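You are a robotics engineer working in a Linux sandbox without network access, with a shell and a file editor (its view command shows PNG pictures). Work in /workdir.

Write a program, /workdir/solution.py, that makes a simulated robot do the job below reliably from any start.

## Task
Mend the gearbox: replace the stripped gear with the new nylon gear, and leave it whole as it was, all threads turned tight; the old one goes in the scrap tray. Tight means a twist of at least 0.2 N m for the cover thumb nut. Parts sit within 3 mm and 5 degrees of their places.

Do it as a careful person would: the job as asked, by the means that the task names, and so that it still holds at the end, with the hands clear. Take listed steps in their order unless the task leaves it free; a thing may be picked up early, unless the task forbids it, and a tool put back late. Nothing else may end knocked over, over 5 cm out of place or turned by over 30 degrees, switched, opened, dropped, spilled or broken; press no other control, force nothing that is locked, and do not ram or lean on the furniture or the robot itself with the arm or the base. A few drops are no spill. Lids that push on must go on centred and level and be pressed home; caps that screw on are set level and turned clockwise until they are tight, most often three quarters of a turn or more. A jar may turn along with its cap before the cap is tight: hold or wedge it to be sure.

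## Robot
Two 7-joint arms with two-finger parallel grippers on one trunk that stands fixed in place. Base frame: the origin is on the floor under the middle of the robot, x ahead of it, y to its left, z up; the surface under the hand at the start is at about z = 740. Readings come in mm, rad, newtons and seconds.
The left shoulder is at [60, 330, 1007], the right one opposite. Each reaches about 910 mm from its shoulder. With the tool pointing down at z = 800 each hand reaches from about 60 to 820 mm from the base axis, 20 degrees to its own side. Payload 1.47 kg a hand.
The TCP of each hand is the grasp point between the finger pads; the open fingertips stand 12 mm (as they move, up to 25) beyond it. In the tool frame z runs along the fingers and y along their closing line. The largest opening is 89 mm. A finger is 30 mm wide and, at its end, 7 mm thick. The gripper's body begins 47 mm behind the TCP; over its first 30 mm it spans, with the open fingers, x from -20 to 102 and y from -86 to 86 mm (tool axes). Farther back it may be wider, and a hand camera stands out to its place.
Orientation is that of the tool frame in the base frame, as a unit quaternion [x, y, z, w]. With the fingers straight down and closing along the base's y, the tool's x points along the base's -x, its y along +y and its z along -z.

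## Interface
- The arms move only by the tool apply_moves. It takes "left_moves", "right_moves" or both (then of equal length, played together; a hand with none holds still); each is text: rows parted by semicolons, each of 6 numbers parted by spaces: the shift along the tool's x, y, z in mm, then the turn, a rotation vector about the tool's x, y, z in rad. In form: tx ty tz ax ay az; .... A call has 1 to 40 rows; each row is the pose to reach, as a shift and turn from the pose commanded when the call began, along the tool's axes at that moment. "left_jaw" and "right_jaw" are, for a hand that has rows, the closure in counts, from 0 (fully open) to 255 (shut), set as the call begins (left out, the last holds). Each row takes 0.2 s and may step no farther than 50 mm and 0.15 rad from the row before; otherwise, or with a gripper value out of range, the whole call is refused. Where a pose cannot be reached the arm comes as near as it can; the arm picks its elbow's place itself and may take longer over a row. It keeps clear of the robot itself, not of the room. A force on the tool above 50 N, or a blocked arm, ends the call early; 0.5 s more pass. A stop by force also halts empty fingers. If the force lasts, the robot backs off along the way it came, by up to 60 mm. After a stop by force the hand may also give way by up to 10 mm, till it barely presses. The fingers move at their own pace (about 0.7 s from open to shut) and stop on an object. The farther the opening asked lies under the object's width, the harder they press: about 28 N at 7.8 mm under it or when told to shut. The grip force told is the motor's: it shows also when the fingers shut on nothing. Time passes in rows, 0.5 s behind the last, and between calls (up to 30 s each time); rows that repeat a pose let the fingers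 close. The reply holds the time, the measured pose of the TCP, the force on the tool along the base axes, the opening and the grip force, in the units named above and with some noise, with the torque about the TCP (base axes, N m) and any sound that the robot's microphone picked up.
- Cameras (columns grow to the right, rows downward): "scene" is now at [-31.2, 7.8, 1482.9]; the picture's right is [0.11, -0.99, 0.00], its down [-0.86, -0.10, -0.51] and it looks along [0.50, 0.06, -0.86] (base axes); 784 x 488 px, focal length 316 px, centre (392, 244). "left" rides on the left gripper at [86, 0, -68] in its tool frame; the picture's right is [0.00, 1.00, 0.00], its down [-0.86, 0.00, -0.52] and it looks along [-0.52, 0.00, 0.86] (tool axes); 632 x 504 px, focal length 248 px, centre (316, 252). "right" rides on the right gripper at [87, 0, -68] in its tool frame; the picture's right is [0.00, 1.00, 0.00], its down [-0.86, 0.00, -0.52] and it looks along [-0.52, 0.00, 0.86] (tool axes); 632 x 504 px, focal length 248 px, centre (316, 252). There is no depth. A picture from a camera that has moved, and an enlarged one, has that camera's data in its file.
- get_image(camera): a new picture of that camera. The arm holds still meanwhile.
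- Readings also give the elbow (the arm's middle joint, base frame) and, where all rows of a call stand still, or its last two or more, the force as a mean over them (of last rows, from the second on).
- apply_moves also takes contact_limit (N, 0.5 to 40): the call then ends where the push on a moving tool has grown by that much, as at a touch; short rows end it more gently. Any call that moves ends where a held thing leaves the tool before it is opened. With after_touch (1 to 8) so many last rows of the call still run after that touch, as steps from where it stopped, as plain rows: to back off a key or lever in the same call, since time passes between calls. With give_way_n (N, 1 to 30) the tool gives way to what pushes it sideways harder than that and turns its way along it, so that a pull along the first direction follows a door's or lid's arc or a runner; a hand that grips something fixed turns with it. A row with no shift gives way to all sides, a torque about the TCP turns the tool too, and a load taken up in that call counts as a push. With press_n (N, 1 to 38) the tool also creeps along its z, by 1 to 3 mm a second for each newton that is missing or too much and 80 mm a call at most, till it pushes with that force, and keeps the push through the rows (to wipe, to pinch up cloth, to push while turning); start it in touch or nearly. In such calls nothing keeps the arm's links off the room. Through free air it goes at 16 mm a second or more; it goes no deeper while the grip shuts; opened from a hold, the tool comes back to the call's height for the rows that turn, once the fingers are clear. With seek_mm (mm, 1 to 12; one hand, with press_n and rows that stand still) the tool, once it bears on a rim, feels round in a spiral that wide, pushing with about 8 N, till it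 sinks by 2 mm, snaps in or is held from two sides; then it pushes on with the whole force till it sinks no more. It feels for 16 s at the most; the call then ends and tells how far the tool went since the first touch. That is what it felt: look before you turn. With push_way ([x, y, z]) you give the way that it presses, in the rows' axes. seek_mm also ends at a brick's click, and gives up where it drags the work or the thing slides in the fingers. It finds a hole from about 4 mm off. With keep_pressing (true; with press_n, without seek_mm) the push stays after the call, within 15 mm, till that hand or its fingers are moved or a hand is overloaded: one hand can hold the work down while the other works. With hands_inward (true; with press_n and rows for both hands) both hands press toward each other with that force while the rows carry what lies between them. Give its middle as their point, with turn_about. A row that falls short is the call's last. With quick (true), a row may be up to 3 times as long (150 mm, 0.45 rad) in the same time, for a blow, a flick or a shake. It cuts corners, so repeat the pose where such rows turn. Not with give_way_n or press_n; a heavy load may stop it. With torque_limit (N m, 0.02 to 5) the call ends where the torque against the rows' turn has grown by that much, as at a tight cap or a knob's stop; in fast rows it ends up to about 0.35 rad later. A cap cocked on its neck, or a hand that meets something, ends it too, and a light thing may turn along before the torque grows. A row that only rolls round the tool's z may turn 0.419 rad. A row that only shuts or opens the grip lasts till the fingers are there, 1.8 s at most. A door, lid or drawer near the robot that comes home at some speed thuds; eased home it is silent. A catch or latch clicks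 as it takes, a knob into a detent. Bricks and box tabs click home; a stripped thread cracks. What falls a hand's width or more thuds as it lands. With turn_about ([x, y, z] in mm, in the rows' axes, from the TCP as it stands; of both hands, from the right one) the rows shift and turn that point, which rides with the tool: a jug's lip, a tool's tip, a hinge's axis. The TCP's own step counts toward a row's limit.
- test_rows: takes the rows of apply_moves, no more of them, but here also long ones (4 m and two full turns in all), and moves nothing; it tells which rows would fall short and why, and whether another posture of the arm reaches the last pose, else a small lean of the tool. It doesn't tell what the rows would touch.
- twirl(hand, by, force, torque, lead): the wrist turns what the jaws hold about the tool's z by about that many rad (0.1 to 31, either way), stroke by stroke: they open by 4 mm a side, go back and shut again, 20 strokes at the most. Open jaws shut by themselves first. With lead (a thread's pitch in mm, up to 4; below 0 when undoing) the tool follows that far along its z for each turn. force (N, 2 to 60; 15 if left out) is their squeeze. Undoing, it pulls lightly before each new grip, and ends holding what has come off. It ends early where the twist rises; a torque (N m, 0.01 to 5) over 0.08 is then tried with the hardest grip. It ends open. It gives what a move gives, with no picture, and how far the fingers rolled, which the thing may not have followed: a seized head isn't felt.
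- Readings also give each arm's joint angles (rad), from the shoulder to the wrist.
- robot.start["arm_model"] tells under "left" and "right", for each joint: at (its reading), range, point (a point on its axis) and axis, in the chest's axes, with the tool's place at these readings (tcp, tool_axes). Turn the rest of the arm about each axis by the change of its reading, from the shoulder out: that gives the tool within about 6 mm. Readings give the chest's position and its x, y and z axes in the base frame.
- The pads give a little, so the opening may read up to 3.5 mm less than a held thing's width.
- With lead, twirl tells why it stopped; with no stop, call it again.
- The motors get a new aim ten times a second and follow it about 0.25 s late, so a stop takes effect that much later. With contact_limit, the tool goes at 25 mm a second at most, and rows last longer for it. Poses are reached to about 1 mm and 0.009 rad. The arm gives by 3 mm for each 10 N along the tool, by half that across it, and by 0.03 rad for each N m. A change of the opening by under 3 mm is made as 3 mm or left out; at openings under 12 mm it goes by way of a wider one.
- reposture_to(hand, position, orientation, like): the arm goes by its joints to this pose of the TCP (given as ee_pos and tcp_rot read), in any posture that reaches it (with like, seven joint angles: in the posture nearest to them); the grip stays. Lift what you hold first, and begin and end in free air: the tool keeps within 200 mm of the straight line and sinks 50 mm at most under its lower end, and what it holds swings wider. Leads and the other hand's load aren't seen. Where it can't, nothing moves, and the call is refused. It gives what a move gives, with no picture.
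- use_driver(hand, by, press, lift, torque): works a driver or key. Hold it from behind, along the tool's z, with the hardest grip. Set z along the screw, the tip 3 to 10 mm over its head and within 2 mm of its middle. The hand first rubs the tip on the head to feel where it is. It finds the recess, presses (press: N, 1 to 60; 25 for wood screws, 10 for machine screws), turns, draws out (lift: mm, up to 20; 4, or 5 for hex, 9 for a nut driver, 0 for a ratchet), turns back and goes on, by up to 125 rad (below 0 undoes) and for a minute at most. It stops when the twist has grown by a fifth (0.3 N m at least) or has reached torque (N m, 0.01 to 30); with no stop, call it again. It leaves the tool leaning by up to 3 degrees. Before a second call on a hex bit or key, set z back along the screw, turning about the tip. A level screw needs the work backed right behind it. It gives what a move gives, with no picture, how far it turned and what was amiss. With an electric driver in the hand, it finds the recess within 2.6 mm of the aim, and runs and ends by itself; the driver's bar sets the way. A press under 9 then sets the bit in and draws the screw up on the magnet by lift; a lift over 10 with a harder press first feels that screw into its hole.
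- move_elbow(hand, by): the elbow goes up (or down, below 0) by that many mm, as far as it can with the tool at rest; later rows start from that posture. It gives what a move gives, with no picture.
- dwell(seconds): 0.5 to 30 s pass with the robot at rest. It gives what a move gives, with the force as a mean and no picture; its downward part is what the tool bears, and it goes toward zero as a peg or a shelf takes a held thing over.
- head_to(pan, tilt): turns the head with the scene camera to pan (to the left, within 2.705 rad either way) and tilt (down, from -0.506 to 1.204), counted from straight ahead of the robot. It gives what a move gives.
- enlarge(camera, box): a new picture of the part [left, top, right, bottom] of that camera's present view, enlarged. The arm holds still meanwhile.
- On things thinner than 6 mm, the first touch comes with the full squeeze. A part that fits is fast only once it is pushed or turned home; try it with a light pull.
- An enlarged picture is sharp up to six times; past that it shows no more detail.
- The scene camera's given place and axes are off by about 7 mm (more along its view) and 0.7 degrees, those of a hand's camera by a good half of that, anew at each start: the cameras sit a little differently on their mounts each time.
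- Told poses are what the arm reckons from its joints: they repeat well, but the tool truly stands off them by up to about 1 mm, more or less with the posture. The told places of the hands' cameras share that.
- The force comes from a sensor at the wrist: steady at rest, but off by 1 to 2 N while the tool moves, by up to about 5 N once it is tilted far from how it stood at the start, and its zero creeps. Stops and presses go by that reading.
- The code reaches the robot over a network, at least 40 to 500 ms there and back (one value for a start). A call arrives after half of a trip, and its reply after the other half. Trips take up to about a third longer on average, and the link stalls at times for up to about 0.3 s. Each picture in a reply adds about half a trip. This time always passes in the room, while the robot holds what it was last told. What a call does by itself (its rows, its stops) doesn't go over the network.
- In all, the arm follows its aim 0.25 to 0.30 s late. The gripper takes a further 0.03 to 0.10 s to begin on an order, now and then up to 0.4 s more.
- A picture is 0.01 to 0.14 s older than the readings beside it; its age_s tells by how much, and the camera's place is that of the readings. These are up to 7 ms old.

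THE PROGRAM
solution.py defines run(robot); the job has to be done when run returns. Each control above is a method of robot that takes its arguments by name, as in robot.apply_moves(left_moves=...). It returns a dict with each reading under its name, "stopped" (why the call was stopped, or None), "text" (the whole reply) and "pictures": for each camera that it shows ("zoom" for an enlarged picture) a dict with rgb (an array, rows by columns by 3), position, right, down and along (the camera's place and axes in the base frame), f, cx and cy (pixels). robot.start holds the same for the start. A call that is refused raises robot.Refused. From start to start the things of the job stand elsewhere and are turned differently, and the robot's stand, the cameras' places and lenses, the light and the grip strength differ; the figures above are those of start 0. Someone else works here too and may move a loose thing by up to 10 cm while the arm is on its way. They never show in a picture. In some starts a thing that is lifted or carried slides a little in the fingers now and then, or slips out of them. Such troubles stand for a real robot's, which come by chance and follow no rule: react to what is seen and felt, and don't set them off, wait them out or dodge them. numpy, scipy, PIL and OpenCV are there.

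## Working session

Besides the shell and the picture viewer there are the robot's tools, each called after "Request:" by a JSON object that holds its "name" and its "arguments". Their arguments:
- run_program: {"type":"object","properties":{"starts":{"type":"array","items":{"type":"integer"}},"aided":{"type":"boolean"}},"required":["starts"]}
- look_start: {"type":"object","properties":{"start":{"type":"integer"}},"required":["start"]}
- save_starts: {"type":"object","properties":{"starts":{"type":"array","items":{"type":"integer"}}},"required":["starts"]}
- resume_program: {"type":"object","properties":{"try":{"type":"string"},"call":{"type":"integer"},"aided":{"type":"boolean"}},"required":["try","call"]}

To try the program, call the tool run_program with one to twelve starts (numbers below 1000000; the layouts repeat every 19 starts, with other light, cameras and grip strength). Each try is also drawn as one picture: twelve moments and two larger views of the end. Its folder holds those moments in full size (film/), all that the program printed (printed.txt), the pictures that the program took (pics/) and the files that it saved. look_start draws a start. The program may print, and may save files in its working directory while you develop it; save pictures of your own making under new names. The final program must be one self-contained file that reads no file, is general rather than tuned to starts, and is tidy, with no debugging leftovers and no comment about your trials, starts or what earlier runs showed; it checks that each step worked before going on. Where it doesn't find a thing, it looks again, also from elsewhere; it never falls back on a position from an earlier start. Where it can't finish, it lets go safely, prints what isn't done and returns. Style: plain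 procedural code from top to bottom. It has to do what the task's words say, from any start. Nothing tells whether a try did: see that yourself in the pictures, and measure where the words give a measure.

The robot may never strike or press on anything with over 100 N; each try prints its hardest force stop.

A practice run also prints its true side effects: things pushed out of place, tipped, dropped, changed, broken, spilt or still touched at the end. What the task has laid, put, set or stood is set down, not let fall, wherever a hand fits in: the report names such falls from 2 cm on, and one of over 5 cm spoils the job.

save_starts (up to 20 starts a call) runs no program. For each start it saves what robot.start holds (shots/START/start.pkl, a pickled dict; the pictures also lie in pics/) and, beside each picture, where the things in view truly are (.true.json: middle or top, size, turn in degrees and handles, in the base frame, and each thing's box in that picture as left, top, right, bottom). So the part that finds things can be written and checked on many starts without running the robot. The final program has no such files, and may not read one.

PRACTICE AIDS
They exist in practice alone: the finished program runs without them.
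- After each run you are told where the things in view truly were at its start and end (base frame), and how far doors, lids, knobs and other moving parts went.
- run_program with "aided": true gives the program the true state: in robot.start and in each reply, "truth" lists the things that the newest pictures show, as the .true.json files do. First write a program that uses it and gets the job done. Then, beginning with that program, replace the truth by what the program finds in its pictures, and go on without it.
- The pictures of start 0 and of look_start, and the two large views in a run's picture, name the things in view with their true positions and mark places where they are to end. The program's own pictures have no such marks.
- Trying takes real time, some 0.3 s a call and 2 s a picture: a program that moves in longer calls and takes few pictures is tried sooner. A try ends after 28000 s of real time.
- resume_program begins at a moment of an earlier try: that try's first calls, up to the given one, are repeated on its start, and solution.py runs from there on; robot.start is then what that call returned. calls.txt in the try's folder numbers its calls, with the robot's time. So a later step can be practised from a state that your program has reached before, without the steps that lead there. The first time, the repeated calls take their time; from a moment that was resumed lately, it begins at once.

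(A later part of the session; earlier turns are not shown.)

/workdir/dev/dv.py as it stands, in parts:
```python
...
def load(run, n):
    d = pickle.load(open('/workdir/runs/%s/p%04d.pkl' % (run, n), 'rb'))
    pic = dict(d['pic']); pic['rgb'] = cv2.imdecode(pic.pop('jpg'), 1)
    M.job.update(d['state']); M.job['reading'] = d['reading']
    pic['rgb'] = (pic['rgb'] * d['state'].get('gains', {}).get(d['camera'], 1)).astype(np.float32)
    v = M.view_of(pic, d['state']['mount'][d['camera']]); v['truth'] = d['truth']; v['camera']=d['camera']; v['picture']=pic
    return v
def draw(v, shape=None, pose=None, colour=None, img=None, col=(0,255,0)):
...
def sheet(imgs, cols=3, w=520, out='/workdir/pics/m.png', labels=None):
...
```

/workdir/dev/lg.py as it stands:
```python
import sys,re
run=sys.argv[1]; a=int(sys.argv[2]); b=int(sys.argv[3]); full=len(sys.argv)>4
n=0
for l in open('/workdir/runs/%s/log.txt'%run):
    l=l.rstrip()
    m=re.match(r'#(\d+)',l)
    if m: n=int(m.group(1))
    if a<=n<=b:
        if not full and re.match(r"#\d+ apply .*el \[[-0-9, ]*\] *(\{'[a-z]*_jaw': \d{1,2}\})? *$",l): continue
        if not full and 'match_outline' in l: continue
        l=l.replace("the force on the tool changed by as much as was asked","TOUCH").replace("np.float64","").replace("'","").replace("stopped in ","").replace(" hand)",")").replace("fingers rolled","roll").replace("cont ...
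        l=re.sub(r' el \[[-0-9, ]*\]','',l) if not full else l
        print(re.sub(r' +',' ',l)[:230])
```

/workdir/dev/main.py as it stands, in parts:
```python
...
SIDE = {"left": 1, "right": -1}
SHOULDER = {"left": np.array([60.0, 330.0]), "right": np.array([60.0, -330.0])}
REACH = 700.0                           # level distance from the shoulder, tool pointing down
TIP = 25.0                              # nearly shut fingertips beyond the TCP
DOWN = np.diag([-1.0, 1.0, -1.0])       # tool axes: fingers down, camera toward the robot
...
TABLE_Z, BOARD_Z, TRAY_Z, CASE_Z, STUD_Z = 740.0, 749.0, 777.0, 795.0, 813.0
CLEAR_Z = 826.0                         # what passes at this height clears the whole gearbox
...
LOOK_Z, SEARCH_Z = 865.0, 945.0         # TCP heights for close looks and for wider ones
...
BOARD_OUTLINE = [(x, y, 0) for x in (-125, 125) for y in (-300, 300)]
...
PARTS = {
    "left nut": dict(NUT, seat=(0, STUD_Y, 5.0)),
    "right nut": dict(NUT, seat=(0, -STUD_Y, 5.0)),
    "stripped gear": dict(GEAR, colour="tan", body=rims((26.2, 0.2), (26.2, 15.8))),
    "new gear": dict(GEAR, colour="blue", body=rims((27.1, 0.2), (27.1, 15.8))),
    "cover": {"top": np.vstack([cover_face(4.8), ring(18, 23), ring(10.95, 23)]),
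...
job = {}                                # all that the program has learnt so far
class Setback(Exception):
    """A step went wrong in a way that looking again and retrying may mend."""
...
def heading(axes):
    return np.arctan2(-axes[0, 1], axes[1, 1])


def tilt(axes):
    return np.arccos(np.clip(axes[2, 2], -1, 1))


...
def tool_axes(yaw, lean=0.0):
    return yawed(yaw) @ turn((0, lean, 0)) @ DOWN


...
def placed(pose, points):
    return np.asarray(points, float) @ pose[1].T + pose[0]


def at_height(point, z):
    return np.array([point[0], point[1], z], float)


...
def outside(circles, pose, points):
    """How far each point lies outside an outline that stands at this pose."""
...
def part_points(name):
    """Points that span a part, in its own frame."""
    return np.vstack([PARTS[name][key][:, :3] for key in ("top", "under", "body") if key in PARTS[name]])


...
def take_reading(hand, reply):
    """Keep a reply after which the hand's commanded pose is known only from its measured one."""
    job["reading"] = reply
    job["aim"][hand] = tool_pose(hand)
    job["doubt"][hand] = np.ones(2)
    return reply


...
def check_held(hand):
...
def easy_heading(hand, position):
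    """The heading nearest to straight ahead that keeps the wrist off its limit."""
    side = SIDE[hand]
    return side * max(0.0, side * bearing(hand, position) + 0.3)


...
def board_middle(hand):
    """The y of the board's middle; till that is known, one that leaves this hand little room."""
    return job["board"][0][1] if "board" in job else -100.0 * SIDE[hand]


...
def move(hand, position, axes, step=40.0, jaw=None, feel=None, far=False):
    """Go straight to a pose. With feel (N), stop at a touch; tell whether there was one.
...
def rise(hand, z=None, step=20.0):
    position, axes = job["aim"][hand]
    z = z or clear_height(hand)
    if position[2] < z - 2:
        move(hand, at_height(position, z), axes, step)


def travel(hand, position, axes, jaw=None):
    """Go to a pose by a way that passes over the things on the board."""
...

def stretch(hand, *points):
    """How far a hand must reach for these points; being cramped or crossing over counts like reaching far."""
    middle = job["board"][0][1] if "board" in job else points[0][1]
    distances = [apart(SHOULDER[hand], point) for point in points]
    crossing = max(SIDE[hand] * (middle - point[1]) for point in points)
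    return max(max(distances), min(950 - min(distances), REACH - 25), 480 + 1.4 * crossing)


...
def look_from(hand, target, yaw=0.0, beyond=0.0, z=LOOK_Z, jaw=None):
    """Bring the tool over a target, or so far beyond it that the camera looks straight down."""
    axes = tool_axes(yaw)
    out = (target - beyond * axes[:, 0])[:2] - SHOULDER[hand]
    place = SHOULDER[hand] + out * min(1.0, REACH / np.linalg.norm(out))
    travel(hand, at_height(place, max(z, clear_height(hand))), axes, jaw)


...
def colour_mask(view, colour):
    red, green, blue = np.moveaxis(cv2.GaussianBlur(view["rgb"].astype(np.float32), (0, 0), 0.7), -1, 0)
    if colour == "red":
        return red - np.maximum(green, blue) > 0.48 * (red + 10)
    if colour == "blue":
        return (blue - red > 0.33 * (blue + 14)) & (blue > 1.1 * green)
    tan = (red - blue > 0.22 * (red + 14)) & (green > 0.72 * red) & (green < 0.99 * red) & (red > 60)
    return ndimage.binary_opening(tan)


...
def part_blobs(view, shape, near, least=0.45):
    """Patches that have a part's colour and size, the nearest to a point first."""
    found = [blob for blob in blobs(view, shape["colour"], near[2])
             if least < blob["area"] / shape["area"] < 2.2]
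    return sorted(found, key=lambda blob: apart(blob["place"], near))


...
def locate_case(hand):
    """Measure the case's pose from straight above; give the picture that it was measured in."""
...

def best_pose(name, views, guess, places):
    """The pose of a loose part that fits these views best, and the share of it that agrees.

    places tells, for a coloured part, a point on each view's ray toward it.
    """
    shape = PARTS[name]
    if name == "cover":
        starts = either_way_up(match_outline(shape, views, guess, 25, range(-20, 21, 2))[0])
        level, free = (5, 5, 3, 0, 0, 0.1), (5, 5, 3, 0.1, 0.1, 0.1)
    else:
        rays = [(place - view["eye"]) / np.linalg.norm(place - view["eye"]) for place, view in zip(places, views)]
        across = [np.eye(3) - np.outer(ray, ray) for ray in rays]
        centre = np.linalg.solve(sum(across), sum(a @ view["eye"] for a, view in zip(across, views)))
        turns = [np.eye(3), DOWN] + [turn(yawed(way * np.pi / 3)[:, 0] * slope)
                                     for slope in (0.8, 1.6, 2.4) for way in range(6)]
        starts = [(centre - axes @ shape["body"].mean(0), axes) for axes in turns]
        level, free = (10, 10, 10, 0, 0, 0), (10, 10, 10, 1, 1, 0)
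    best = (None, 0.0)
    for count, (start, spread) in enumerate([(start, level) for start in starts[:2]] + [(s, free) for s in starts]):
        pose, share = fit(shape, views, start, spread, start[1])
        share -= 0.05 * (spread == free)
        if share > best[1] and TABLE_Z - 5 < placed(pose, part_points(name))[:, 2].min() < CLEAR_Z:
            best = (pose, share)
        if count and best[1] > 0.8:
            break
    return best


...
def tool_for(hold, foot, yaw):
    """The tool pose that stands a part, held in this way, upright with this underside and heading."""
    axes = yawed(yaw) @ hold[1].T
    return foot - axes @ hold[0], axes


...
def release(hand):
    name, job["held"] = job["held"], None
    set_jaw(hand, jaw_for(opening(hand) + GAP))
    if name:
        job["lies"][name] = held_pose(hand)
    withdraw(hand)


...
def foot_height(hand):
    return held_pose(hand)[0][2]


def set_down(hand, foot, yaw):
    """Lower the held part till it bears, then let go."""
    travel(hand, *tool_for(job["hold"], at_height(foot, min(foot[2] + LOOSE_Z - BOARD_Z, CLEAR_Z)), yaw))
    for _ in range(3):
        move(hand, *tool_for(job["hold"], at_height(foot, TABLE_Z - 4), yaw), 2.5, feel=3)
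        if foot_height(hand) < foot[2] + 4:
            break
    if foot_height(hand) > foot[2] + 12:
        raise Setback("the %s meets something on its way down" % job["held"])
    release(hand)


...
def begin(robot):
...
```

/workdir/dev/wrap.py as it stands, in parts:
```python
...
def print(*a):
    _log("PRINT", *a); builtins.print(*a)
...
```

```bash
cd /workdir; cat dev/dv.py; cat dev/t8.py; python3 dev/lg.py 019_start5 248 266
```

```text
import sys, pickle, glob, numpy as np, cv2
sys.path.insert(0,'/workdir/dev')
import main as M
def load(run, n):
    d = pickle.load(open('/workdir/runs/%s/p%04d.pkl' % (run, n), 'rb'))
    pic = dict(d['pic']); pic['rgb'] = cv2.imdecode(pic.pop('jpg'), 1)
    M.job.update(d['state']); M.job['reading'] = d['reading']
    pic['rgb'] = (pic['rgb'] * d['state'].get('gains', {}).get(d['camera'], 1)).astype(np.float32)
    v = M.view_of(pic, d['state']['mount'][d['camera']]); v['truth'] = d['truth']; v['camera']=d['camera']; v['picture']=pic
    return v
def draw(v, shape=None, pose=None, colour=None, img=None, col=(0,255,0)):
    img = np.clip(v['rgb'][..., ::-1], 0, 255).astype(np.uint8).copy() if img is None else img
    if colour:
        m = M.colour_mask(v, colour).astype(np.uint8)
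        cv2.drawContours(img, cv2.findContours(m, cv2.RETR_LIST, cv2.CHAIN_APPROX_NONE)[0], -1, (0,255,255), 1)
    if pose is not None:
        pts = M.facing_edges(shape, v, pose)[:, :3]
        if 'body' in shape: pts = np.vstack([pts, shape['body']])
        for p in M.project(v, M.placed(pose, pts)):
            if abs(p).max()<5000: cv2.circle(img, (int(p[0]), int(p[1])), 1, col, -1)
    return img
def sheet(imgs, cols=3, w=520, out='/workdir/pics/m.png', labels=None):
    tiles=[]
    for i,im in enumerate(imgs):
        s=min(w/im.shape[1], w*0.85/im.shape[0]); t=np.zeros((int(w*0.85),w,3),np.uint8)
        r=cv2.resize(im,(int(im.shape[1]*s),int(im.shape[0]*s)),interpolation=cv2.INTER_AREA); t[:r.shape[0],:r.shape[1]]=r
        if labels: cv2.putText(t,str(labels[i]),(4,18),0,0.6,(255,0,255),2)
        tiles.append(t)
    while len(tiles)%cols: tiles.append(np.zeros_like(tiles[0]))
    cv2.imwrite(out,np.vstack([np.hstack(tiles[i:i+cols]) for i in range(0,len(tiles),cols)]))
if __name__=='__main__':
    run=sys.argv[1]; ns=[int(a) for a in sys.argv[2:] if a.isdigit()]; c=[a for a in sys.argv[2:] if not a.isdigit()]
    sheet([draw(load(run,n),colour=c[0] if c else None) for n in ns], cols=min(3,len(ns)), labels=ns)
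import sys,re,time; sys.path.insert(0,'/workdir/dev')
from dv import *
def f(p): return None if p is None else (p[0].round(1).tolist(), round(np.degrees(M.heading(p[1]))), round(np.degrees(M.tilt(p[1]))))
ims=[]
for run,name,ns,c in (('018_start11','right nut',(85,88),(-29,-94,756)),('018_start6','stripped gear',(139,142),(44,86,767)),('018_start3','stripped gear',(159,162),(39,146,778))):
    try: vs=[load(run,n) for n in ns]
    except Exception as e: print(e); continue
    c=M.job['case'][0]*[1,1,0]+c; sh=M.PARTS[name]; t=time.time()
    pl=[M.part_blobs(v,sh,c,least=0.3)[0]['place'] for v in vs]
    p,s=M.best_pose(name,vs,None,pl); print(run,f(p),s,time.time()-t)
    ims.append(draw(vs[0],sh,p))
    M.job['lies'][name]=p; t=time.time()
    for hand in M.SIDE:
        g=M.grip_choices(hand,name,p)[0]; h=M.hold_of(name,p,g['tool'])
        print('  ',hand,g['tool'][0].round(1),round(np.degrees(M.heading(g['tool'][1]))),np.arcsin(g['tool'][1][2,0]).round(2),g['width'],'hold',h[0].round(1),np.arctan2(h[1][0,2],-h[1][2,2]).round(2),len(M.free_spots(hand,name,h)),round(time.time()-t,1))
for run,ns,c in (('018_start11',(128,131),(-65,-61,0)),('018_start13',(237,240),(20,-70,0)),('018_start15',(123,126),(-75,62,0))):
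    vs=[load(run,n) for n in ns]; it=iter(vs+[vs[0]])
    M.look_from=lambda *a,**k:None; M.close_view=lambda *a:next(it)
    t=time.time(); p=M.search_cover('left',M.job['case'][0]*[1,1,0]+c)
    p2,s=M.best_pose('cover',vs,p,[]); print(run,f(p),f(p2),s,time.time()-t)
    ims.append(draw(vs[1],M.PARTS['cover'],p2 or p)); name='cover'
    M.job['lies'][name]=p2; t=time.time()
    for hand in M.SIDE:
        g=M.grip_choices(hand,name,p2)[0]; h=M.hold_of(name,p2,g['tool'])
        print('  ',hand,g['tool'][0].round(1),round(np.degrees(M.heading(g['tool'][1]))),np.arcsin(g['tool'][1][2,0]).round(2),g['width'],'hold',h[0].round(1),np.arctan2(h[1][0,2],-h[1][2,2]).round(2),len(M.free_spots(hand,name,h)),round(time.time()-t,1))
sheet(ims,cols=3,w=400)
#248 get_image right
 TRUE cover thumb nut [524.0, 18.0, 756.0] yaw -160.0 tilt 180 [749.0, 763.0]
DROP left nut [-10. 2.] [([-41, 78, 756], 180), ([-1, -240, 756], 0)]
== find_part left nut
#250 dwell r t784 [559.4, -13.7, 892.1] h-69 F [-0.1, 0.2, 1.0] w 66.0 g 0.1 {seconds: 0.5}
#251 enlarge right
#253 dwell r t788 [540.0, 29.5, 891.5] h-0 F [-0.3, 0.3, 0.7] w 66.0 g 0.1 {seconds: 0.5}
#254 enlarge right
 best_pose left nut -> (([523.5 18.6 762.5] yaw -0.0 tilt 180.0), 0.90)
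#257 dwell r t796 [494.4, 16.4, 891.5] h-160 F [-0.1, 0.1, 0.7] w 66.0 g 0.0 {seconds: 0.5}
#258 enlarge right
 best_pose left nut -> (([523.6 18.5 744.5] yaw -0.0 tilt 0.0), 0.87)
 measure right left nut -> ([523.6 18.5 744.5] yaw -0.0 tilt 0.0)
#259 apply r t800 [512.0, 18.5, 866.2] h-76 F [-0.2, -0.3, 0.2] w 39.2 g 0.2 {right_jaw: 142}
#260 apply r t802 [523.8, 18.8, 851.5] h-22 F [0.1, 0.2, 0.9] w 39.2 g 0.0 {right_jaw: 142}
 loose_grip right left nut -> {}
 GRIP [523.6 18.5 775. ] yaw -23 lean 0.00 25.3
== grasp left nut
#261 apply r t803 [523.8, 18.0, 851.0] h-23 F [-0.2, 0.1, 1.0] w 39.2 g 0.0 {right_jaw: 142}
#262 apply r t807 [523.2, 18.6, 774.7] h-23 F [-0.3, 0.4, 1.1] w 39.2 g 0.1 {cl: 5}
#263 apply r t809 [523.3, 18.6, 774.9] h-23 F [0.0, 0.4, 1.1] w 25.3 g 28.6 {right_jaw: 255}
#264 apply r t812 [524.0, 18.5, 806.9] h-23 F [-0.5, 0.3, 0.6] w 25.3 g 27.6 {cl: 7}
#266 get_image right
 TRUE cover thumb nut [524.0, 18.0, 837.0] yaw -160.0 tilt 180 [830.0, 844.0]
HELD left nut [([-41, 78, 837], 180), ([-1, -240, 756], 0)]
== recover
```

```bash
cd /workdir; cat > dev/t9.py <<'E'
import sys,re,time,glob; sys.path.insert(0,'/workdir/dev')
from dv import *
def f(p): return None if p is None else (p[0].round(1).tolist(), round(np.degrees(M.heading(p[1]))), round(np.degrees(M.tilt(p[1]))))
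def last(run,n,k=3):
    ns=sorted(int(x[-8:-4]) for x in glob.glob('/workdir/runs/%s/p*.pkl'%run)); ns=[x for x in ns if x<=n]; return ns[-k:]
ims=[]
for run,name,n,c in (('019_start1','stripped gear',495,(-99,94,767)),('019_start1','stripped gear',634,(-99,94,767)),('019_start2','stripped gear',617,(231,-161,758))):
    vs=[load(run,k) for k in last(run,n)]
    c=M.job['case'][0]*[1,1,0]+c; sh=M.PARTS[name]; t=time.time()
    pl=[M.part_blobs(v,sh,c,least=0.3)[0]['place'] for v in vs]
    p,s=M.best_pose(name,vs,None,pl); print(run,c.round(),f(p),s,time.time()-t)
    ims+=[draw(v,sh,p,'tan') for v in vs]
sheet(ims,cols=3,w=420)
E
python3 dev/t9.py
```

```text
019_start1 [365.  33. 767.] ([466.1, -65.3, 779.1], 0, 170) 0.33440860215053764 4.5776331424713135
019_start1 [365.  33. 767.] ([358.2, 40.0, 777.4], -59, 138) 0.5467741935483871 4.489754915237427
019_start2 [697. -70. 758.] ([465.8, 90.8, 778.4], 173, 158) 0.30752688172043013 4.369492769241333
```

View /workdir/pics/m.png

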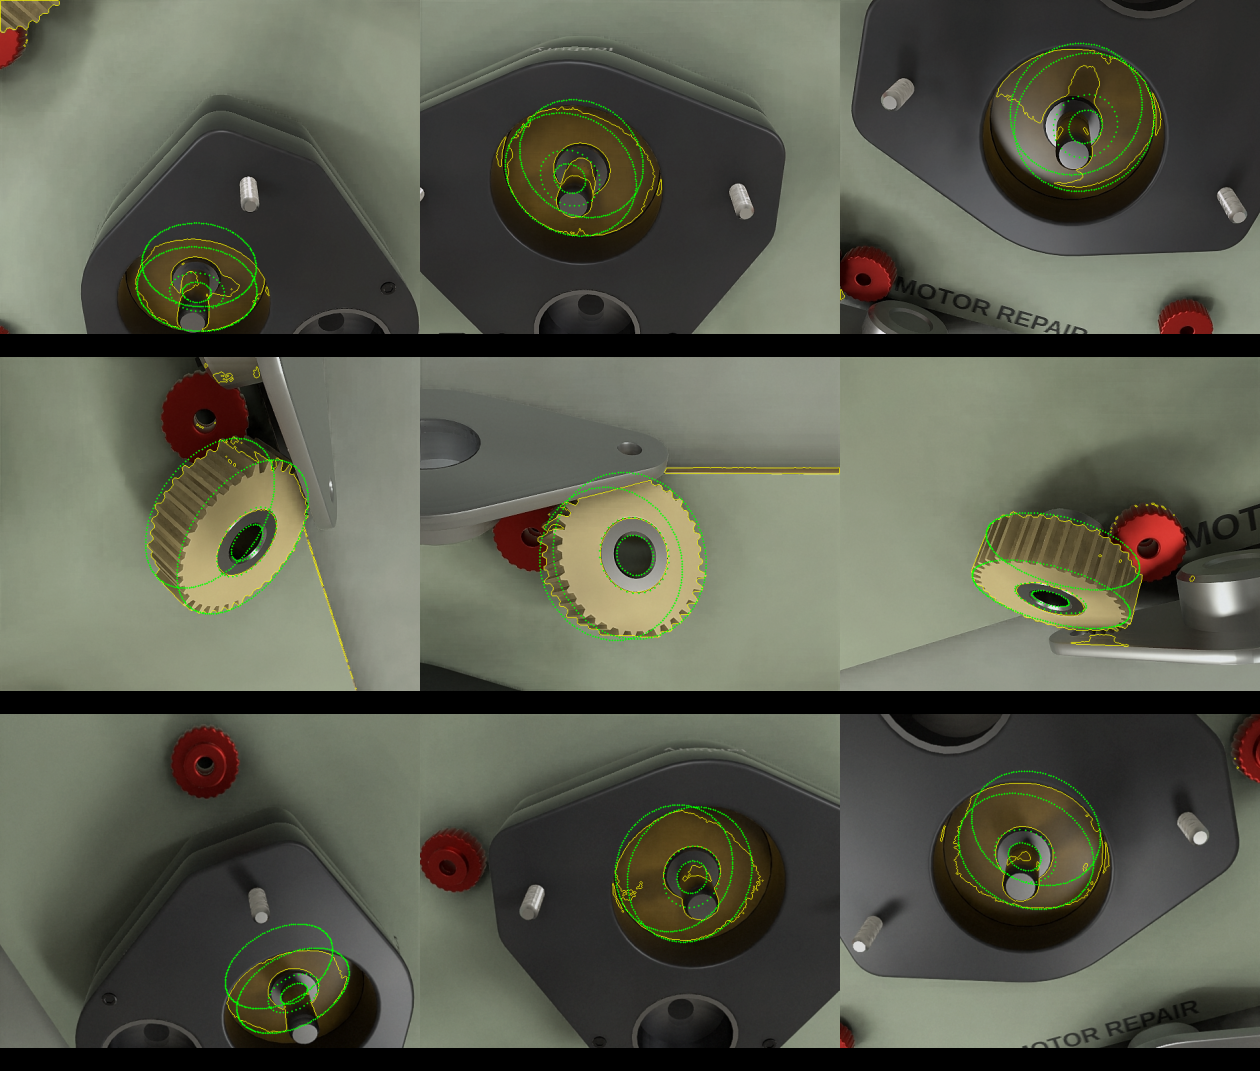

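```bash
cd /workdir; python3 - <<'E'
import re
p='dev/main.py'; s=open(p).read()
def rep(a,b,n=1):
    global s
    assert s.count(a)==n,(a,s.count(a))
    s=s.replace(a,b)
rep('''REACH = 700.0                           # level distance from the shoulder, tool pointing down
''','''NEAR, REACH = 285.0, 700.0              # level distances from the shoulder that suit the tool pointing down
ELBOW_UP = [0.6, -0.1, 0.0, 2.0, 0.0, 1.2, -2.6]                # joint angles of the posture for working
''')
rep('''    crossing = max(SIDE[hand] * (middle - point[1]) for point in points)
    return max(max(distances), min(950 - min(distances), REACH - 25), 480 + 1.4 * crossing)
''','''    cramp = min(950 - min(distances), REACH - 25) + 4 * max(NEAR - min(distances), 0)
    crossing = max(SIDE[hand] * (middle - point[1]) for point in points)
    return max(max(distances), cramp, 480 + 1.4 * crossing)
''')
rep('''def stretch(hand, *points):''','''def mend_posture(hand):
    """Leaning the tool can leave the wrist bent backward, which shortens the reach: bend it forward again."""
    position = np.array([360.0, board_middle(hand) + 60 * SIDE[hand], SEARCH_Z])
    axes = tool_axes(easy_heading(hand, position))
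    if job["reading"][hand + "_joint angles"][5] < 0:
        travel(hand, position, axes)
    if job["reading"][hand + "_joint angles"][5] < 0:
        take_reading(hand, job["robot"].reposture_to(hand=hand, position=position.tolist(), like=ELBOW_UP,
                                                     orientation=Rotation.from_matrix(axes).as_quat().tolist()))
        check_held(hand)


def stretch(hand, *points):''')
rep('''    axes = tool_axes(yaw)
    out = (target - beyond * axes[:, 0])[:2] - SHOULDER[hand]
    place = SHOULDER[hand] + out * min(1.0, REACH / np.linalg.norm(out))
''','''    mend_posture(hand)
    axes = tool_axes(yaw)
    out = (target - beyond * axes[:, 0])[:2] - SHOULDER[hand]
    place = SHOULDER[hand] + out / np.linalg.norm(out) * np.clip(np.linalg.norm(out), NEAR - 15, REACH)
''')
# set_down
rep('''    for _ in range(3):
        move(hand, *tool_for(job["hold"], at_height(foot, TABLE_Z - 4), yaw), 2.5, feel=3)
        if foot_height(hand) < foot[2] + 4:
            break
    if foot_height(hand) > foot[2] + 12:
        raise Setback("the %s meets something on its way down" % job["held"])
    release(hand)
''','''    for feel in (3, 3, 10):             # the firm push levels a part that has swung in the fingers
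        move(hand, *tool_for(job["hold"], at_height(foot, TABLE_Z - 4), yaw), 2.5, feel=feel)
        if foot_height(hand) < foot[2] + 4:
            break
    release(hand)
''')
# resting plausibility
rep('''        if share > best[1] and TABLE_Z - 5 < placed(pose, part_points(name))[:, 2].min() < CLEAR_Z:
''','''        if share > best[1] and can_rest(name, pose):
''')
rep('''def best_pose(name, views, guess, places):''','''def can_rest(name, pose):
    """Whether a part in this pose is neither sunk into the board or the bench nor up in the air."""
    points = placed(pose, part_points(name))
    ground = np.where(outside(BOARD_OUTLINE, job["board"], points) < -15, BOARD_Z, TABLE_Z)
    return (points[:, 2] - ground).min() > -3.5 and points[:, 2].min() < CLEAR_Z


def best_pose(name, views, guess, places):''')
open(p,'w').write(s)
E
cat > dev/t10.py <<'E'
import sys,re,glob; sys.path.insert(0,'/workdir/dev')
import numpy as np
# z error of measured upright parts on the board
zs={}
for f in glob.glob('/workdir/runs/0[12][089]_start*/log.txt'):
    for l in open(f):
        m=re.match(r'\s*measure (\w+) (.*) -> \(\[ *([-0-9.]+) +([-0-9.]+) +([-0-9.]+) *\] yaw .* tilt 0.0',l)
        if m and float(m.group(5))<760: zs.setdefault(m.group(2).split()[-1],[]).append(float(m.group(5)))
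for k,v in zs.items(): print(k,len(v),np.round(np.percentile(v,[0,5,50,95,100]),1), sorted(v)[:4])
E
python3 dev/t10.py
cat > dev/t11.py <<'E'
import sys; sys.path.insert(0,'/workdir/dev')
from dv import *
def last(run,n,k=3):
    ns=sorted(int(x[-8:-4]) for x in glob.glob('/workdir/runs/%s/p*.pkl'%run)); ns=[x for x in ns if x<=n]; return ns[-k:]
for run,n in (('019_start1',495),('019_start1',634),('019_start2',617),('019_start2',594),('018_start6',142),('018_start3',162)):
  for k in last(run,n,2):
    v=load(run,k); m=M.colour_mask(v,'tan'); px=v['rgb'][m]
    sat=(px[:,0]-px[:,2])/(px[:,0]+14); 
    print(run,k,m.sum(),'sat',np.percentile(sat,[5,25,50,75,95]).round(2),'g/r',np.percentile(px[:,1]/px[:,0],[5,25,50,75,95]).round(2),'r',np.percentile(px[:,0],[5,50,95]).round())
E
python3 dev/t11.py
```

```text
nut 43 [744.5 745.5 748.9 749.5 749.6] [744.5, 744.5, 745.5, 745.7]
cover 6 [748.5 748.6 749.1 749.4 749.5] [748.5, 748.9, 749.1, 749.1]
gear 18 [748.1 748.4 748.6 748.9 749.2] [748.1, 748.4, 748.4, 748.4]
019_start1 491 27387 sat [0.48 0.53 0.55 0.57 0.6 ] g/r [0.76 0.78 0.78 0.79 0.8 ] r [62. 78. 92.]
019_start1 495 22823 sat [0.24 0.35 0.42 0.47 0.51] g/r [0.79 0.8  0.82 0.85 0.89] r [ 63.  79. 101.]
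019_start1 630 37962 sat [0.28 0.31 0.32 0.33 0.39] g/r [0.85 0.91 0.92 0.92 0.93] r [ 86. 184. 198.]
019_start1 634 31324 sat [0.28 0.33 0.35 0.38 0.42] g/r [0.86 0.88 0.9  0.91 0.93] r [ 70. 109. 199.]
019_start2 613 24214 sat [0.5  0.54 0.56 0.58 0.6 ] g/r [0.76 0.78 0.78 0.79 0.81] r [62. 75. 90.]
019_start2 617 27449 sat [0.27 0.35 0.44 0.47 0.53] g/r [0.78 0.81 0.82 0.85 0.89] r [ 63.  84. 115.]
019_start2 590 26777 sat [0.25 0.29 0.31 0.33 0.49] g/r [0.8  0.89 0.91 0.92 0.93] r [ 63. 169. 188.]
019_start2 594 25033 sat [0.24 0.31 0.32 0.35 0.39] g/r [0.85 0.88 0.9  0.91 0.92] r [ 62.  87. 175.]
018_start6 139 30372 sat [0.25 0.27 0.28 0.29 0.33] g/r [0.92 0.94 0.95 0.96 0.97] r [ 65. 144. 165.]
018_start6 142 43183 sat [0.26 0.27 0.28 0.29 0.32] g/r [0.92 0.94 0.95 0.96 0.97] r [ 71. 170. 191.]
018_start3 159 43694 sat [0.22 0.34 0.42 0.44 0.46] g/r [0.78 0.81 0.83 0.86 0.95] r [ 65. 136. 205.]
018_start3 162 42727 sat [0.24 0.4  0.43 0.44 0.48] g/r [0.78 0.81 0.82 0.84 0.91] r [ 73. 153. 224.]
```

```bash
cd /workdir; grep -E "measure .* nut -> .* 74[3-7]\.[0-9]\] " runs/0[12][089]_start*/log.txt; sed -i 's/(green > 0.72 \* red)/(green > 0.82 * red)/; s/\.min() > -3\.5 and points/.min() > -2.5 and points/' dev/main.py
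cat > dev/t12.py <<'E'
import sys; sys.path.insert(0,'/workdir/dev')
from dv import *
import re
# stripped gear seen in normal runs: in the tray check picture (get_image after scrap) and g/r distribution
for run in sorted(glob.glob('/workdir/runs/020_*')):
    run=run.split('/')[-1]; lines=open('/workdir/runs/%s/log.txt'%run).read().split('\n')
    i=[k for k,l in enumerate(lines) if l.startswith('== fit_part new')][0]
    n=[int(re.match(r'#(\d+)',l).group(1)) for l in lines[:i] if 'get_image' in l][-1]
    v=load(run,n); b=M.part_blobs(v,M.PARTS['stripped gear'],M.job['tray'][0]+M.UP*16)
    m=np.zeros(v['rgb'].shape[:2],np.uint8)
    if b: cv2.fillConvexPoly(m,b[0]['hull'].astype(np.int32),1)
    px=v['rgb'][(m>0)&M.colour_mask(v,'tan')]
    print(run,n,[(round(x['area']),x['place'].round().tolist()) for x in b][:2],np.percentile(px[:,1]/px[:,0],[5,50,95]).round(2),np.percentile((px[:,0]-px[:,2])/(px[:,0]+14),[5,50,95]).round(2),M.job['gains'][v['camera']].round(2))
E
python3 dev/t12.py
```

```text
runs/018_start11/log.txt:    measure left right nut -> ([ 385.5 -153.8  745.7] yaw -0.0 tilt 0.0)
runs/018_start11/log.txt:    measure left left nut -> ([369.1  29.8 744.5] yaw -0.0 tilt 0.0)
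runs/018_start15/log.txt:    measure left left nut -> ([489.6  82.6 745.5] yaw -0.0 tilt 0.0)
runs/019_start5/log.txt:    measure right left nut -> ([523.6  18.5 744.5] yaw -0.0 tilt 0.0)
020_start19 133 [(1992, [453.0, 160.0, 765.0])] [0.82 0.89 0.91] [0.3  0.34 0.45] [1.33 1.28 1.3 ]
020_start20 137 [(1963, [502.0, 160.0, 765.0])] [0.79 0.9  0.92] [0.28 0.33 0.51] [1.04 1.04 1.01]
020_start21 157 [(1991, [503.0, 309.0, 765.0])] [0.78 0.91 0.92] [0.27 0.32 0.51] [0.91 0.91 0.88]
020_start22 136 [(2027, [502.0, 209.0, 765.0])] [0.81 0.91 0.93] [0.27 0.33 0.45] [1.04 1.06 1.09]
020_start23 155 [(2025, [553.0, 310.0, 765.0])] [0.83 0.91 0.92] [0.29 0.32 0.4 ] [0.74 0.76 0.74]
020_start24 126 [(2014, [602.0, 160.0, 765.0])] [0.81 0.91 0.92] [0.28 0.33 0.46] [0.92 0.95 0.94]
020_start25 141 [(2030, [454.0, 208.0, 765.0])] [0.83 0.91 0.92] [0.31 0.33 0.39] [0.87 0.88 0.87]
020_start26 146 [(1989, [553.0, 258.0, 765.0])] [0.76 0.91 0.93] [0.26 0.32 0.55] [1.02 1.02 1.  ]
020_start27 134 [(1993, [553.0, 159.0, 765.0])] [0.83 0.91 0.92] [0.28 0.32 0.43] [0.88 0.85 0.83]
020_start28 133 [(2003, [503.0, 159.0, 765.0])] [0.82 0.9  0.91] [0.29 0.33 0.43] [1.09 1.08 1.07]
020_start29 159 [(1999, [553.0, 307.0, 765.0])] [0.82 0.9  0.91] [0.31 0.33 0.39] [1.11 1.05 0.96]
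020_start30 131 [(1989, [454.0, 159.0, 765.0])] [0.83 0.9  0.92] [0.3  0.34 0.41] [1.26 1.27 1.28]
```

```bash
cd /workdir; cat > dev/e31.py <<'E'


def _run(robot):
    d = pickle.load(open("/workdir/runs/019_start3/p0306.pkl", "rb"))
    st = pickle.load(open("/workdir/shots/3/start.pkl", "rb"))
    real = robot.start
    robot.start = st; begin(robot); lens = job["lens"]; robot.start = real
    job.update(d["state"]); job["held"] = None
    for hand in SIDE: take_reading(hand, real)
    rise("right")
    builtins.print(job["reading"]["right_joint angles"])
    t = job["reading"]["time"]
    mend_posture("right")
    builtins.print(job["reading"]["right_joint angles"], job["reading"]["right_elbow"], job["reading"]["right_ee_pos"], job["reading"]["time"] - t, job["reading"]["text"][-300:])
    locate_case("right")
    builtins.print(job["reading"]["right_joint angles"], job["reading"]["right_elbow"], job["reading"]["right_ee_pos"])
E
cat dev/main.py dev/wrap.py dev/e31.py > solution.py
```

```text
(no output)
```

Request:
{"name": "resume_program", "arguments": {"try": "019_start3", "call": 310}}

```text
start 3: the program ran to its end; ended at 730 s after 7 calls; force stops 0; side effects: none; picture: runs/021_start3/film.png
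truly, at the start (base frame, mm): new nylon gear middle [349.0, -223.0, 763.0], turned 136.0 degrees; gear cover middle [465.0, -10.0, 806.0], turned -90.0 degrees; cover thumb nut middle [465.0, 48.0, 807.0], turned -90.0 degrees; cover thumb nut middle [465.0, -68.0, 807.0], turned -90.0 degrees; mend scrap top [505.0, 210.0, 753.0], turned -90.0 degrees; scrap tray middle [505.0, 210.0, 763.0], turned -90.0 degrees; motor gear case middle [491.0, -10.0, 781.0], turned -90.0 degrees; repair kit board middle [465.0, -10.0, 744.0], turned -90.0 degrees; gearbox leaflet middle [758.0, 21.0, 873.0], turned -76.0 degrees
truly, at the end (base frame, mm): new nylon gear middle [349.0, -223.0, 763.0], turned 136.0 degrees; gear cover middle [465.0, -11.0, 806.0], turned -90.0 degrees; cover thumb nut middle [464.0, 47.0, 807.0], turned -89.0 degrees; cover thumb nut middle [377.0, -68.0, 756.0], turned -141.0 degrees; mend scrap top [505.0, 210.0, 753.0], turned -90.0 degrees; motor gear case middle [491.0, -11.0, 781.0], turned -90.0 degrees; repair kit board middle [465.0, -10.0, 744.0], turned -90.0 degrees; gearbox leaflet middle [758.0, 21.0, 873.0], turned -76.0 degrees; scrap tray middle [505.0, 210.0, 763.0], turned -90.0 degrees
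[1.518, 0.789, -1.241, 1.883, -2.299, -1.121, -0.059]
[0.935, -0.218, -0.208, 2.332, -0.056, 1.023, -2.381] [61.1, -347.1, 1304.1] [360.4, -68.5, 945.4] 5.399999999999977 0.0, 0.09, -0.01]
right_width: 39.1
right_grasp_force: 0.1
right_joint angles: [0.935, -0.218, -0.208, 2.332, -0.056, 1.023, -2.381]
right_elbow: [61.1, -347.1, 1304.1]
chest position: [0.0, -0.1, 1007.0]
chest axes: [[1.0, 0.0, 0.0], [0.0, 1.0, 0.0], [0.0, 0.0, 1.0]]
head pan, tilt: [-0.028, 1.007]
[0.778, 0.45, -0.227, 1.709, 0.115, 0.993, -2.635] [192.0, -216.8, 1248.9] [542.1, -10.7, 880.0]
```

```bash
cd /workdir; cat dev/main.py dev/wrap.py dev/inject.py > solution.py; python3 -c "import ast;ast.parse(open('solution.py').read())"
```

```text
(no output)
```

Request:
{"name": "run_program", "arguments": {"starts": [31,32,33,34,35,36,37,49], "aided": true}}

```text
start 31: the program ran to its end; ended at 1591 s after 461 calls; force stops 0; side effects: none; picture: runs/022_start31/film.png
truly, at the start (base frame, mm): new nylon gear middle [496.0, -182.0, 763.0], turned 99.0 degrees; gear cover middle [415.0, -60.0, 806.0], turned -90.0 degrees; cover thumb nut middle [415.0, -2.0, 807.0], turned -90.0 degrees; cover thumb nut middle [415.0, -118.0, 807.0], turned -90.0 degrees; mend scrap top [455.0, 160.0, 753.0], turned -90.0 degrees; motor gear case middle [441.0, -60.0, 781.0], turned -90.0 degrees; scrap tray middle [455.0, 160.0, 763.0], turned -90.0 degrees; repair kit board middle [415.0, -60.0, 744.0], turned -90.0 degrees
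truly, at the end (base frame, mm): gear cover middle [414.0, -60.0, 806.0], turned -90.0 degrees; cover thumb nut middle [413.0, -2.0, 807.0], turned 70.0 degrees; cover thumb nut middle [414.0, -118.0, 807.0], turned 66.0 degrees; stripped gear middle [454.0, 159.0, 767.0], turned -90.0 degrees; mend scrap top [455.0, 160.0, 753.0], turned -90.0 degrees; scrap tray middle [455.0, 160.0, 763.0], turned -90.0 degrees; motor gear case middle [439.0, -60.0, 781.0], turned -89.0 degrees; repair kit board middle [415.0, -60.0, 744.0], turned -90.0 degrees
Trying again: the left nut slipped out of the fingers
Trying again: the cover slipped out of the fingers
Trying again: the left arm cannot reach [ 326. -156.  815.]
Trying again: the left nut slipped out of the fingers
Trying again: the left arm cannot reach [310. 135. 926.]
The gearbox is mended.

start 32: the program ran to its end; ended at 1484 s after 390 calls; force stops 0; side effects: none; picture: runs/022_start32/film.png
truly, at the start (base frame, mm): new nylon gear middle [379.0, -175.0, 763.0], turned 142.0 degrees; gear cover middle [465.0, -10.0, 806.0], turned -90.0 degrees; cover thumb nut middle [465.0, 48.0, 807.0], turned -90.0 degrees; cover thumb nut middle [465.0, -68.0, 807.0], turned -90.0 degrees; mend scrap top [505.0, 210.0, 753.0], turned -90.0 degrees; motor gear case middle [491.0, -10.0, 781.0], turned -90.0 degrees; scrap tray middle [505.0, 210.0, 763.0], turned -90.0 degrees; repair kit board middle [465.0, -10.0, 744.0], turned -90.0 degrees; gearbox leaflet middle [737.0, -91.0, 873.0], turned -91.0 degrees
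truly, at the end (base frame, mm): gear cover middle [464.0, -10.0, 806.0], turned -90.0 degrees; cover thumb nut middle [464.0, 49.0, 807.0], turned -103.0 degrees; cover thumb nut middle [463.0, -67.0, 807.0], turned -61.0 degrees; stripped gear middle [504.0, 210.0, 767.0], turned -88.0 degrees; mend scrap top [505.0, 210.0, 753.0], turned -90.0 degrees; scrap tray middle [505.0, 210.0, 763.0], turned -90.0 degrees; motor gear case middle [490.0, -10.0, 781.0], turned -91.0 degrees; repair kit board middle [465.0, -10.0, 744.0], turned -90.0 degrees; gearbox leaflet middle [737.0, -91.0, 873.0], turned -91.0 degrees
Trying again: the right nut slipped out of the fingers
Trying again: the cover slipped out of the fingers
Trying again: the new gear slipped out of the fingers
Trying again: the right nut slipped out of the fingers
Trying again: the left nut slipped out of the fingers
The gearbox is mended.

start 33: the program ran to its end; ended at 1577 s after 464 calls; force stops 0; side effects: none; picture: runs/022_start33/film.png
truly, at the start (base frame, mm): new nylon gear middle [506.0, -270.0, 763.0], turned -7.0 degrees; gear cover middle [465.0, -110.0, 806.0], turned -90.0 degrees; cover thumb nut middle [465.0, -52.0, 807.0], turned -90.0 degrees; cover thumb nut middle [465.0, -168.0, 807.0], turned -90.0 degrees; mend scrap top [505.0, 110.0, 753.0], turned -90.0 degrees; scrap tray middle [505.0, 110.0, 763.0], turned -90.0 degrees; motor gear case middle [491.0, -110.0, 781.0], turned -90.0 degrees; repair kit board middle [465.0, -110.0, 744.0], turned -90.0 degrees; gearbox leaflet middle [816.0, -124.0, 873.0], turned -81.0 degrees
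truly, at the end (base frame, mm): gear cover middle [464.0, -108.0, 806.0], turned -91.0 degrees; cover thumb nut middle [464.0, -50.0, 807.0], turned 67.0 degrees; cover thumb nut middle [462.0, -166.0, 807.0], turned -61.0 degrees; stripped gear middle [505.0, 111.0, 767.0], turned -78.0 degrees; mend scrap top [505.0, 111.0, 753.0], turned -90.0 degrees; scrap tray middle [505.0, 111.0, 763.0], turned -90.0 degrees; motor gear case middle [489.0, -109.0, 781.0], turned -91.0 degrees; repair kit board middle [465.0, -109.0, 744.0], turned -90.0 degrees
Trying again: the cover slipped out of the fingers
Trying again: the stripped gear slipped out of the fingers
Trying again: the stripped gear slipped out of the fingers
Trying again: the right nut slipped out of the fingers
Trying again: the fingers did not close on the right nut
Trying again: the left nut slipped out of the fingers
The gearbox is mended.

start 34: the program ran to its end; ended at 1571 s after 436 calls; force stops 0; side effects: none; picture: runs/022_start34/film.png
truly, at the start (base frame, mm): new nylon gear middle [505.0, -177.0, 763.0], turned 16.0 degrees; gear cover middle [515.0, -10.0, 806.0], turned -90.0 degrees; cover thumb nut middle [515.0, 48.0, 807.0], turned -90.0 degrees; cover thumb nut middle [515.0, -68.0, 807.0], turned -90.0 degrees; mend scrap top [555.0, 210.0, 753.0], turned -90.0 degrees; motor gear case middle [541.0, -10.0, 781.0], turned -90.0 degrees; repair kit board middle [515.0, -10.0, 744.0], turned -90.0 degrees; scrap tray middle [555.0, 210.0, 763.0], turned -90.0 degrees
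truly, at the end (base frame, mm): gear cover middle [512.0, -12.0, 806.0], turned -90.0 degrees; cover thumb nut middle [513.0, 47.0, 807.0], turned 65.0 degrees; cover thumb nut middle [513.0, -69.0, 807.0], turned -119.0 degrees; stripped gear middle [553.0, 209.0, 767.0], turned -86.0 degrees; mend scrap top [555.0, 210.0, 753.0], turned -90.0 degrees; scrap tray middle [555.0, 210.0, 763.0], turned -90.0 degrees; motor gear case middle [539.0, -12.0, 781.0], turned -90.0 degrees; repair kit board middle [515.0, -10.0, 744.0], turned -90.0 degrees
Trying again: the right nut slipped out of the fingers
Trying again: the cover slipped out of the fingers
Trying again: the stripped gear slipped out of the fingers
Trying again: the new gear slipped out of the fingers
Trying again: the fingers did not close on the new gear
Trying again: the new gear slipped out of the fingers
Trying again: the cover slipped out of the fingers
The gearbox is mended.

start 35: the program ran to its end; ended at 1735 s after 444 calls; force stops 0; side effects: none; picture: runs/022_start35/film.png
truly, at the start (base frame, mm): new nylon gear middle [420.0, -69.0, 763.0], turned 29.0 degrees; gear cover middle [515.0, -10.0, 806.0], turned -90.0 degrees; cover thumb nut middle [515.0, 48.0, 807.0], turned -90.0 degrees; cover thumb nut middle [515.0, -68.0, 807.0], turned -90.0 degrees; mend scrap top [555.0, 210.0, 753.0], turned -90.0 degrees; scrap tray middle [555.0, 210.0, 763.0], turned -90.0 degrees; motor gear case middle [541.0, -10.0, 781.0], turned -90.0 degrees; repair kit board middle [515.0, -10.0, 744.0], turned -90.0 degrees
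truly, at the end (base frame, mm): gear cover middle [514.0, -11.0, 806.0], turned -90.0 degrees; cover thumb nut middle [513.0, 47.0, 807.0], turned 96.0 degrees; cover thumb nut middle [514.0, -69.0, 807.0], turned -130.0 degrees; stripped gear middle [554.0, 210.0, 767.0], turned -87.0 degrees; mend scrap top [555.0, 210.0, 753.0], turned -90.0 degrees; scrap tray middle [555.0, 210.0, 763.0], turned -90.0 degrees; motor gear case middle [539.0, -11.0, 781.0], turned -90.0 degrees
Trying again: the right nut slipped out of the fingers
Trying again: the left nut slipped out of the fingers
Trying again: the stripped gear slipped out of the fingers
Trying again: the fingers did not close on the cover
Trying again: the cover slipped out of the fingers
Trying again: the right nut slipped out of the fingers
The gearbox is mended.

start 36: the program ran to its end; ended at 1100 s after 446 calls; force stops 0; side effects: none; picture: runs/022_start36/film.png
truly, at the start (base frame, mm): new nylon gear middle [454.0, -219.0, 763.0], turned 123.0 degrees; gear cover middle [415.0, -60.0, 806.0], turned -90.0 degrees; cover thumb nut middle [415.0, -2.0, 807.0], turned -90.0 degrees; cover thumb nut middle [415.0, -118.0, 807.0], turned -90.0 degrees; mend scrap top [455.0, 160.0, 753.0], turned -90.0 degrees; motor gear case middle [441.0, -60.0, 781.0], turned -90.0 degrees; repair kit board middle [415.0, -60.0, 744.0], turned -90.0 degrees; scrap tray middle [455.0, 160.0, 763.0], turned -90.0 degrees; gearbox leaflet middle [681.0, -79.0, 873.0], turned -87.0 degrees
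truly, at the end (base frame, mm): new nylon gear middle [415.0, -59.0, 791.0], turned 173.0 degrees; gear cover middle [342.0, -127.0, 783.0], turned -72.0 degrees; cover thumb nut middle [329.0, 18.0, 756.0], turned 89.0 degrees; cover thumb nut middle [328.0, -132.0, 756.0], turned 89.0 degrees; stripped gear middle [455.0, 160.0, 767.0], turned -89.0 degrees; mend scrap top [455.0, 160.0, 753.0], turned -90.0 degrees; scrap tray middle [455.0, 160.0, 763.0], turned -90.0 degrees; motor gear case middle [441.0, -59.0, 781.0], turned -90.0 degrees; repair kit board middle [415.0, -60.0, 744.0], turned -90.0 degrees
Trying again: the new gear slipped out of the fingers
Trying again: the cover slipped out of the fingers
Stopped, as the cover is not to be found. Not done: put the cover on; screw the right nut tight; screw the left nut tight.

start 37: the program ran to its end; ended at 1313 s after 311 calls; force stops 0; side effects: none; picture: runs/022_start37/film.png
truly, at the start (base frame, mm): new nylon gear middle [459.0, -319.0, 763.0], turned 104.0 degrees; gear cover middle [465.0, -110.0, 806.0], turned -90.0 degrees; cover thumb nut middle [465.0, -52.0, 807.0], turned -90.0 degrees; cover thumb nut middle [465.0, -168.0, 807.0], turned -90.0 degrees; mend scrap top [505.0, 110.0, 753.0], turned -90.0 degrees; scrap tray middle [505.0, 110.0, 763.0], turned -90.0 degrees; motor gear case middle [491.0, -110.0, 781.0], turned -90.0 degrees; repair kit board middle [465.0, -110.0, 744.0], turned -90.0 degrees
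truly, at the end (base frame, mm): gear cover middle [465.0, -111.0, 806.0], turned -90.0 degrees; cover thumb nut middle [464.0, -53.0, 807.0], turned -111.0 degrees; cover thumb nut middle [465.0, -169.0, 807.0], turned -127.0 degrees; stripped gear middle [505.0, 109.0, 767.0], turned -91.0 degrees; mend scrap top [505.0, 110.0, 753.0], turned -90.0 degrees; scrap tray middle [505.0, 110.0, 763.0], turned -90.0 degrees; motor gear case middle [490.0, -110.0, 781.0], turned -90.0 degrees; repair kit board middle [465.0, -110.0, 744.0], turned -90.0 degrees
Trying again: the left nut slipped out of the fingers
Trying again: the right nut slipped out of the fingers
The gearbox is mended.

start 49: the program ran to its end; ended at 1520 s after 421 calls; force stops 0; side effects: none; picture: runs/022_start49/film.png
truly, at the start (base frame, mm): new nylon gear middle [283.0, -210.0, 761.0], turned 102.0 degrees; gear cover middle [415.0, -60.0, 806.0], turned -90.0 degrees; cover thumb nut middle [415.0, -2.0, 807.0], turned -90.0 degrees; cover thumb nut middle [415.0, -118.0, 807.0], turned -90.0 degrees; mend scrap top [455.0, 160.0, 753.0], turned -90.0 degrees; scrap tray middle [455.0, 160.0, 763.0], turned -90.0 degrees; motor gear case middle [441.0, -60.0, 781.0], turned -90.0 degrees; repair kit board middle [415.0, -60.0, 744.0], turned -90.0 degrees; gearbox leaflet middle [688.0, -136.0, 873.0], turned -99.0 degrees
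truly, at the end (base frame, mm): new nylon gear middle [415.0, -59.0, 791.0], turned 107.0 degrees; gear cover middle [415.0, -59.0, 806.0], turned -90.0 degrees; cover thumb nut middle [415.0, -1.0, 807.0], turned 53.0 degrees; cover thumb nut middle [414.0, -117.0, 807.0], turned 53.0 degrees; stripped gear middle [454.0, 159.0, 767.0], turned -90.0 degrees; mend scrap top [455.0, 160.0, 753.0], turned -90.0 degrees; scrap tray middle [455.0, 160.0, 763.0], turned -90.0 degrees; gearbox leaflet middle [688.0, -136.0, 873.0], turned -99.0 degrees; motor gear case middle [441.0, -59.0, 781.0], turned -90.0 degrees; repair kit board middle [415.0, -60.0, 744.0], turned -90.0 degrees
Trying again: the left nut slipped out of the fingers
Trying again: the new gear slipped out of the fingers
Trying again: the right nut slipped out of the fingers
The gearbox is mended.
```

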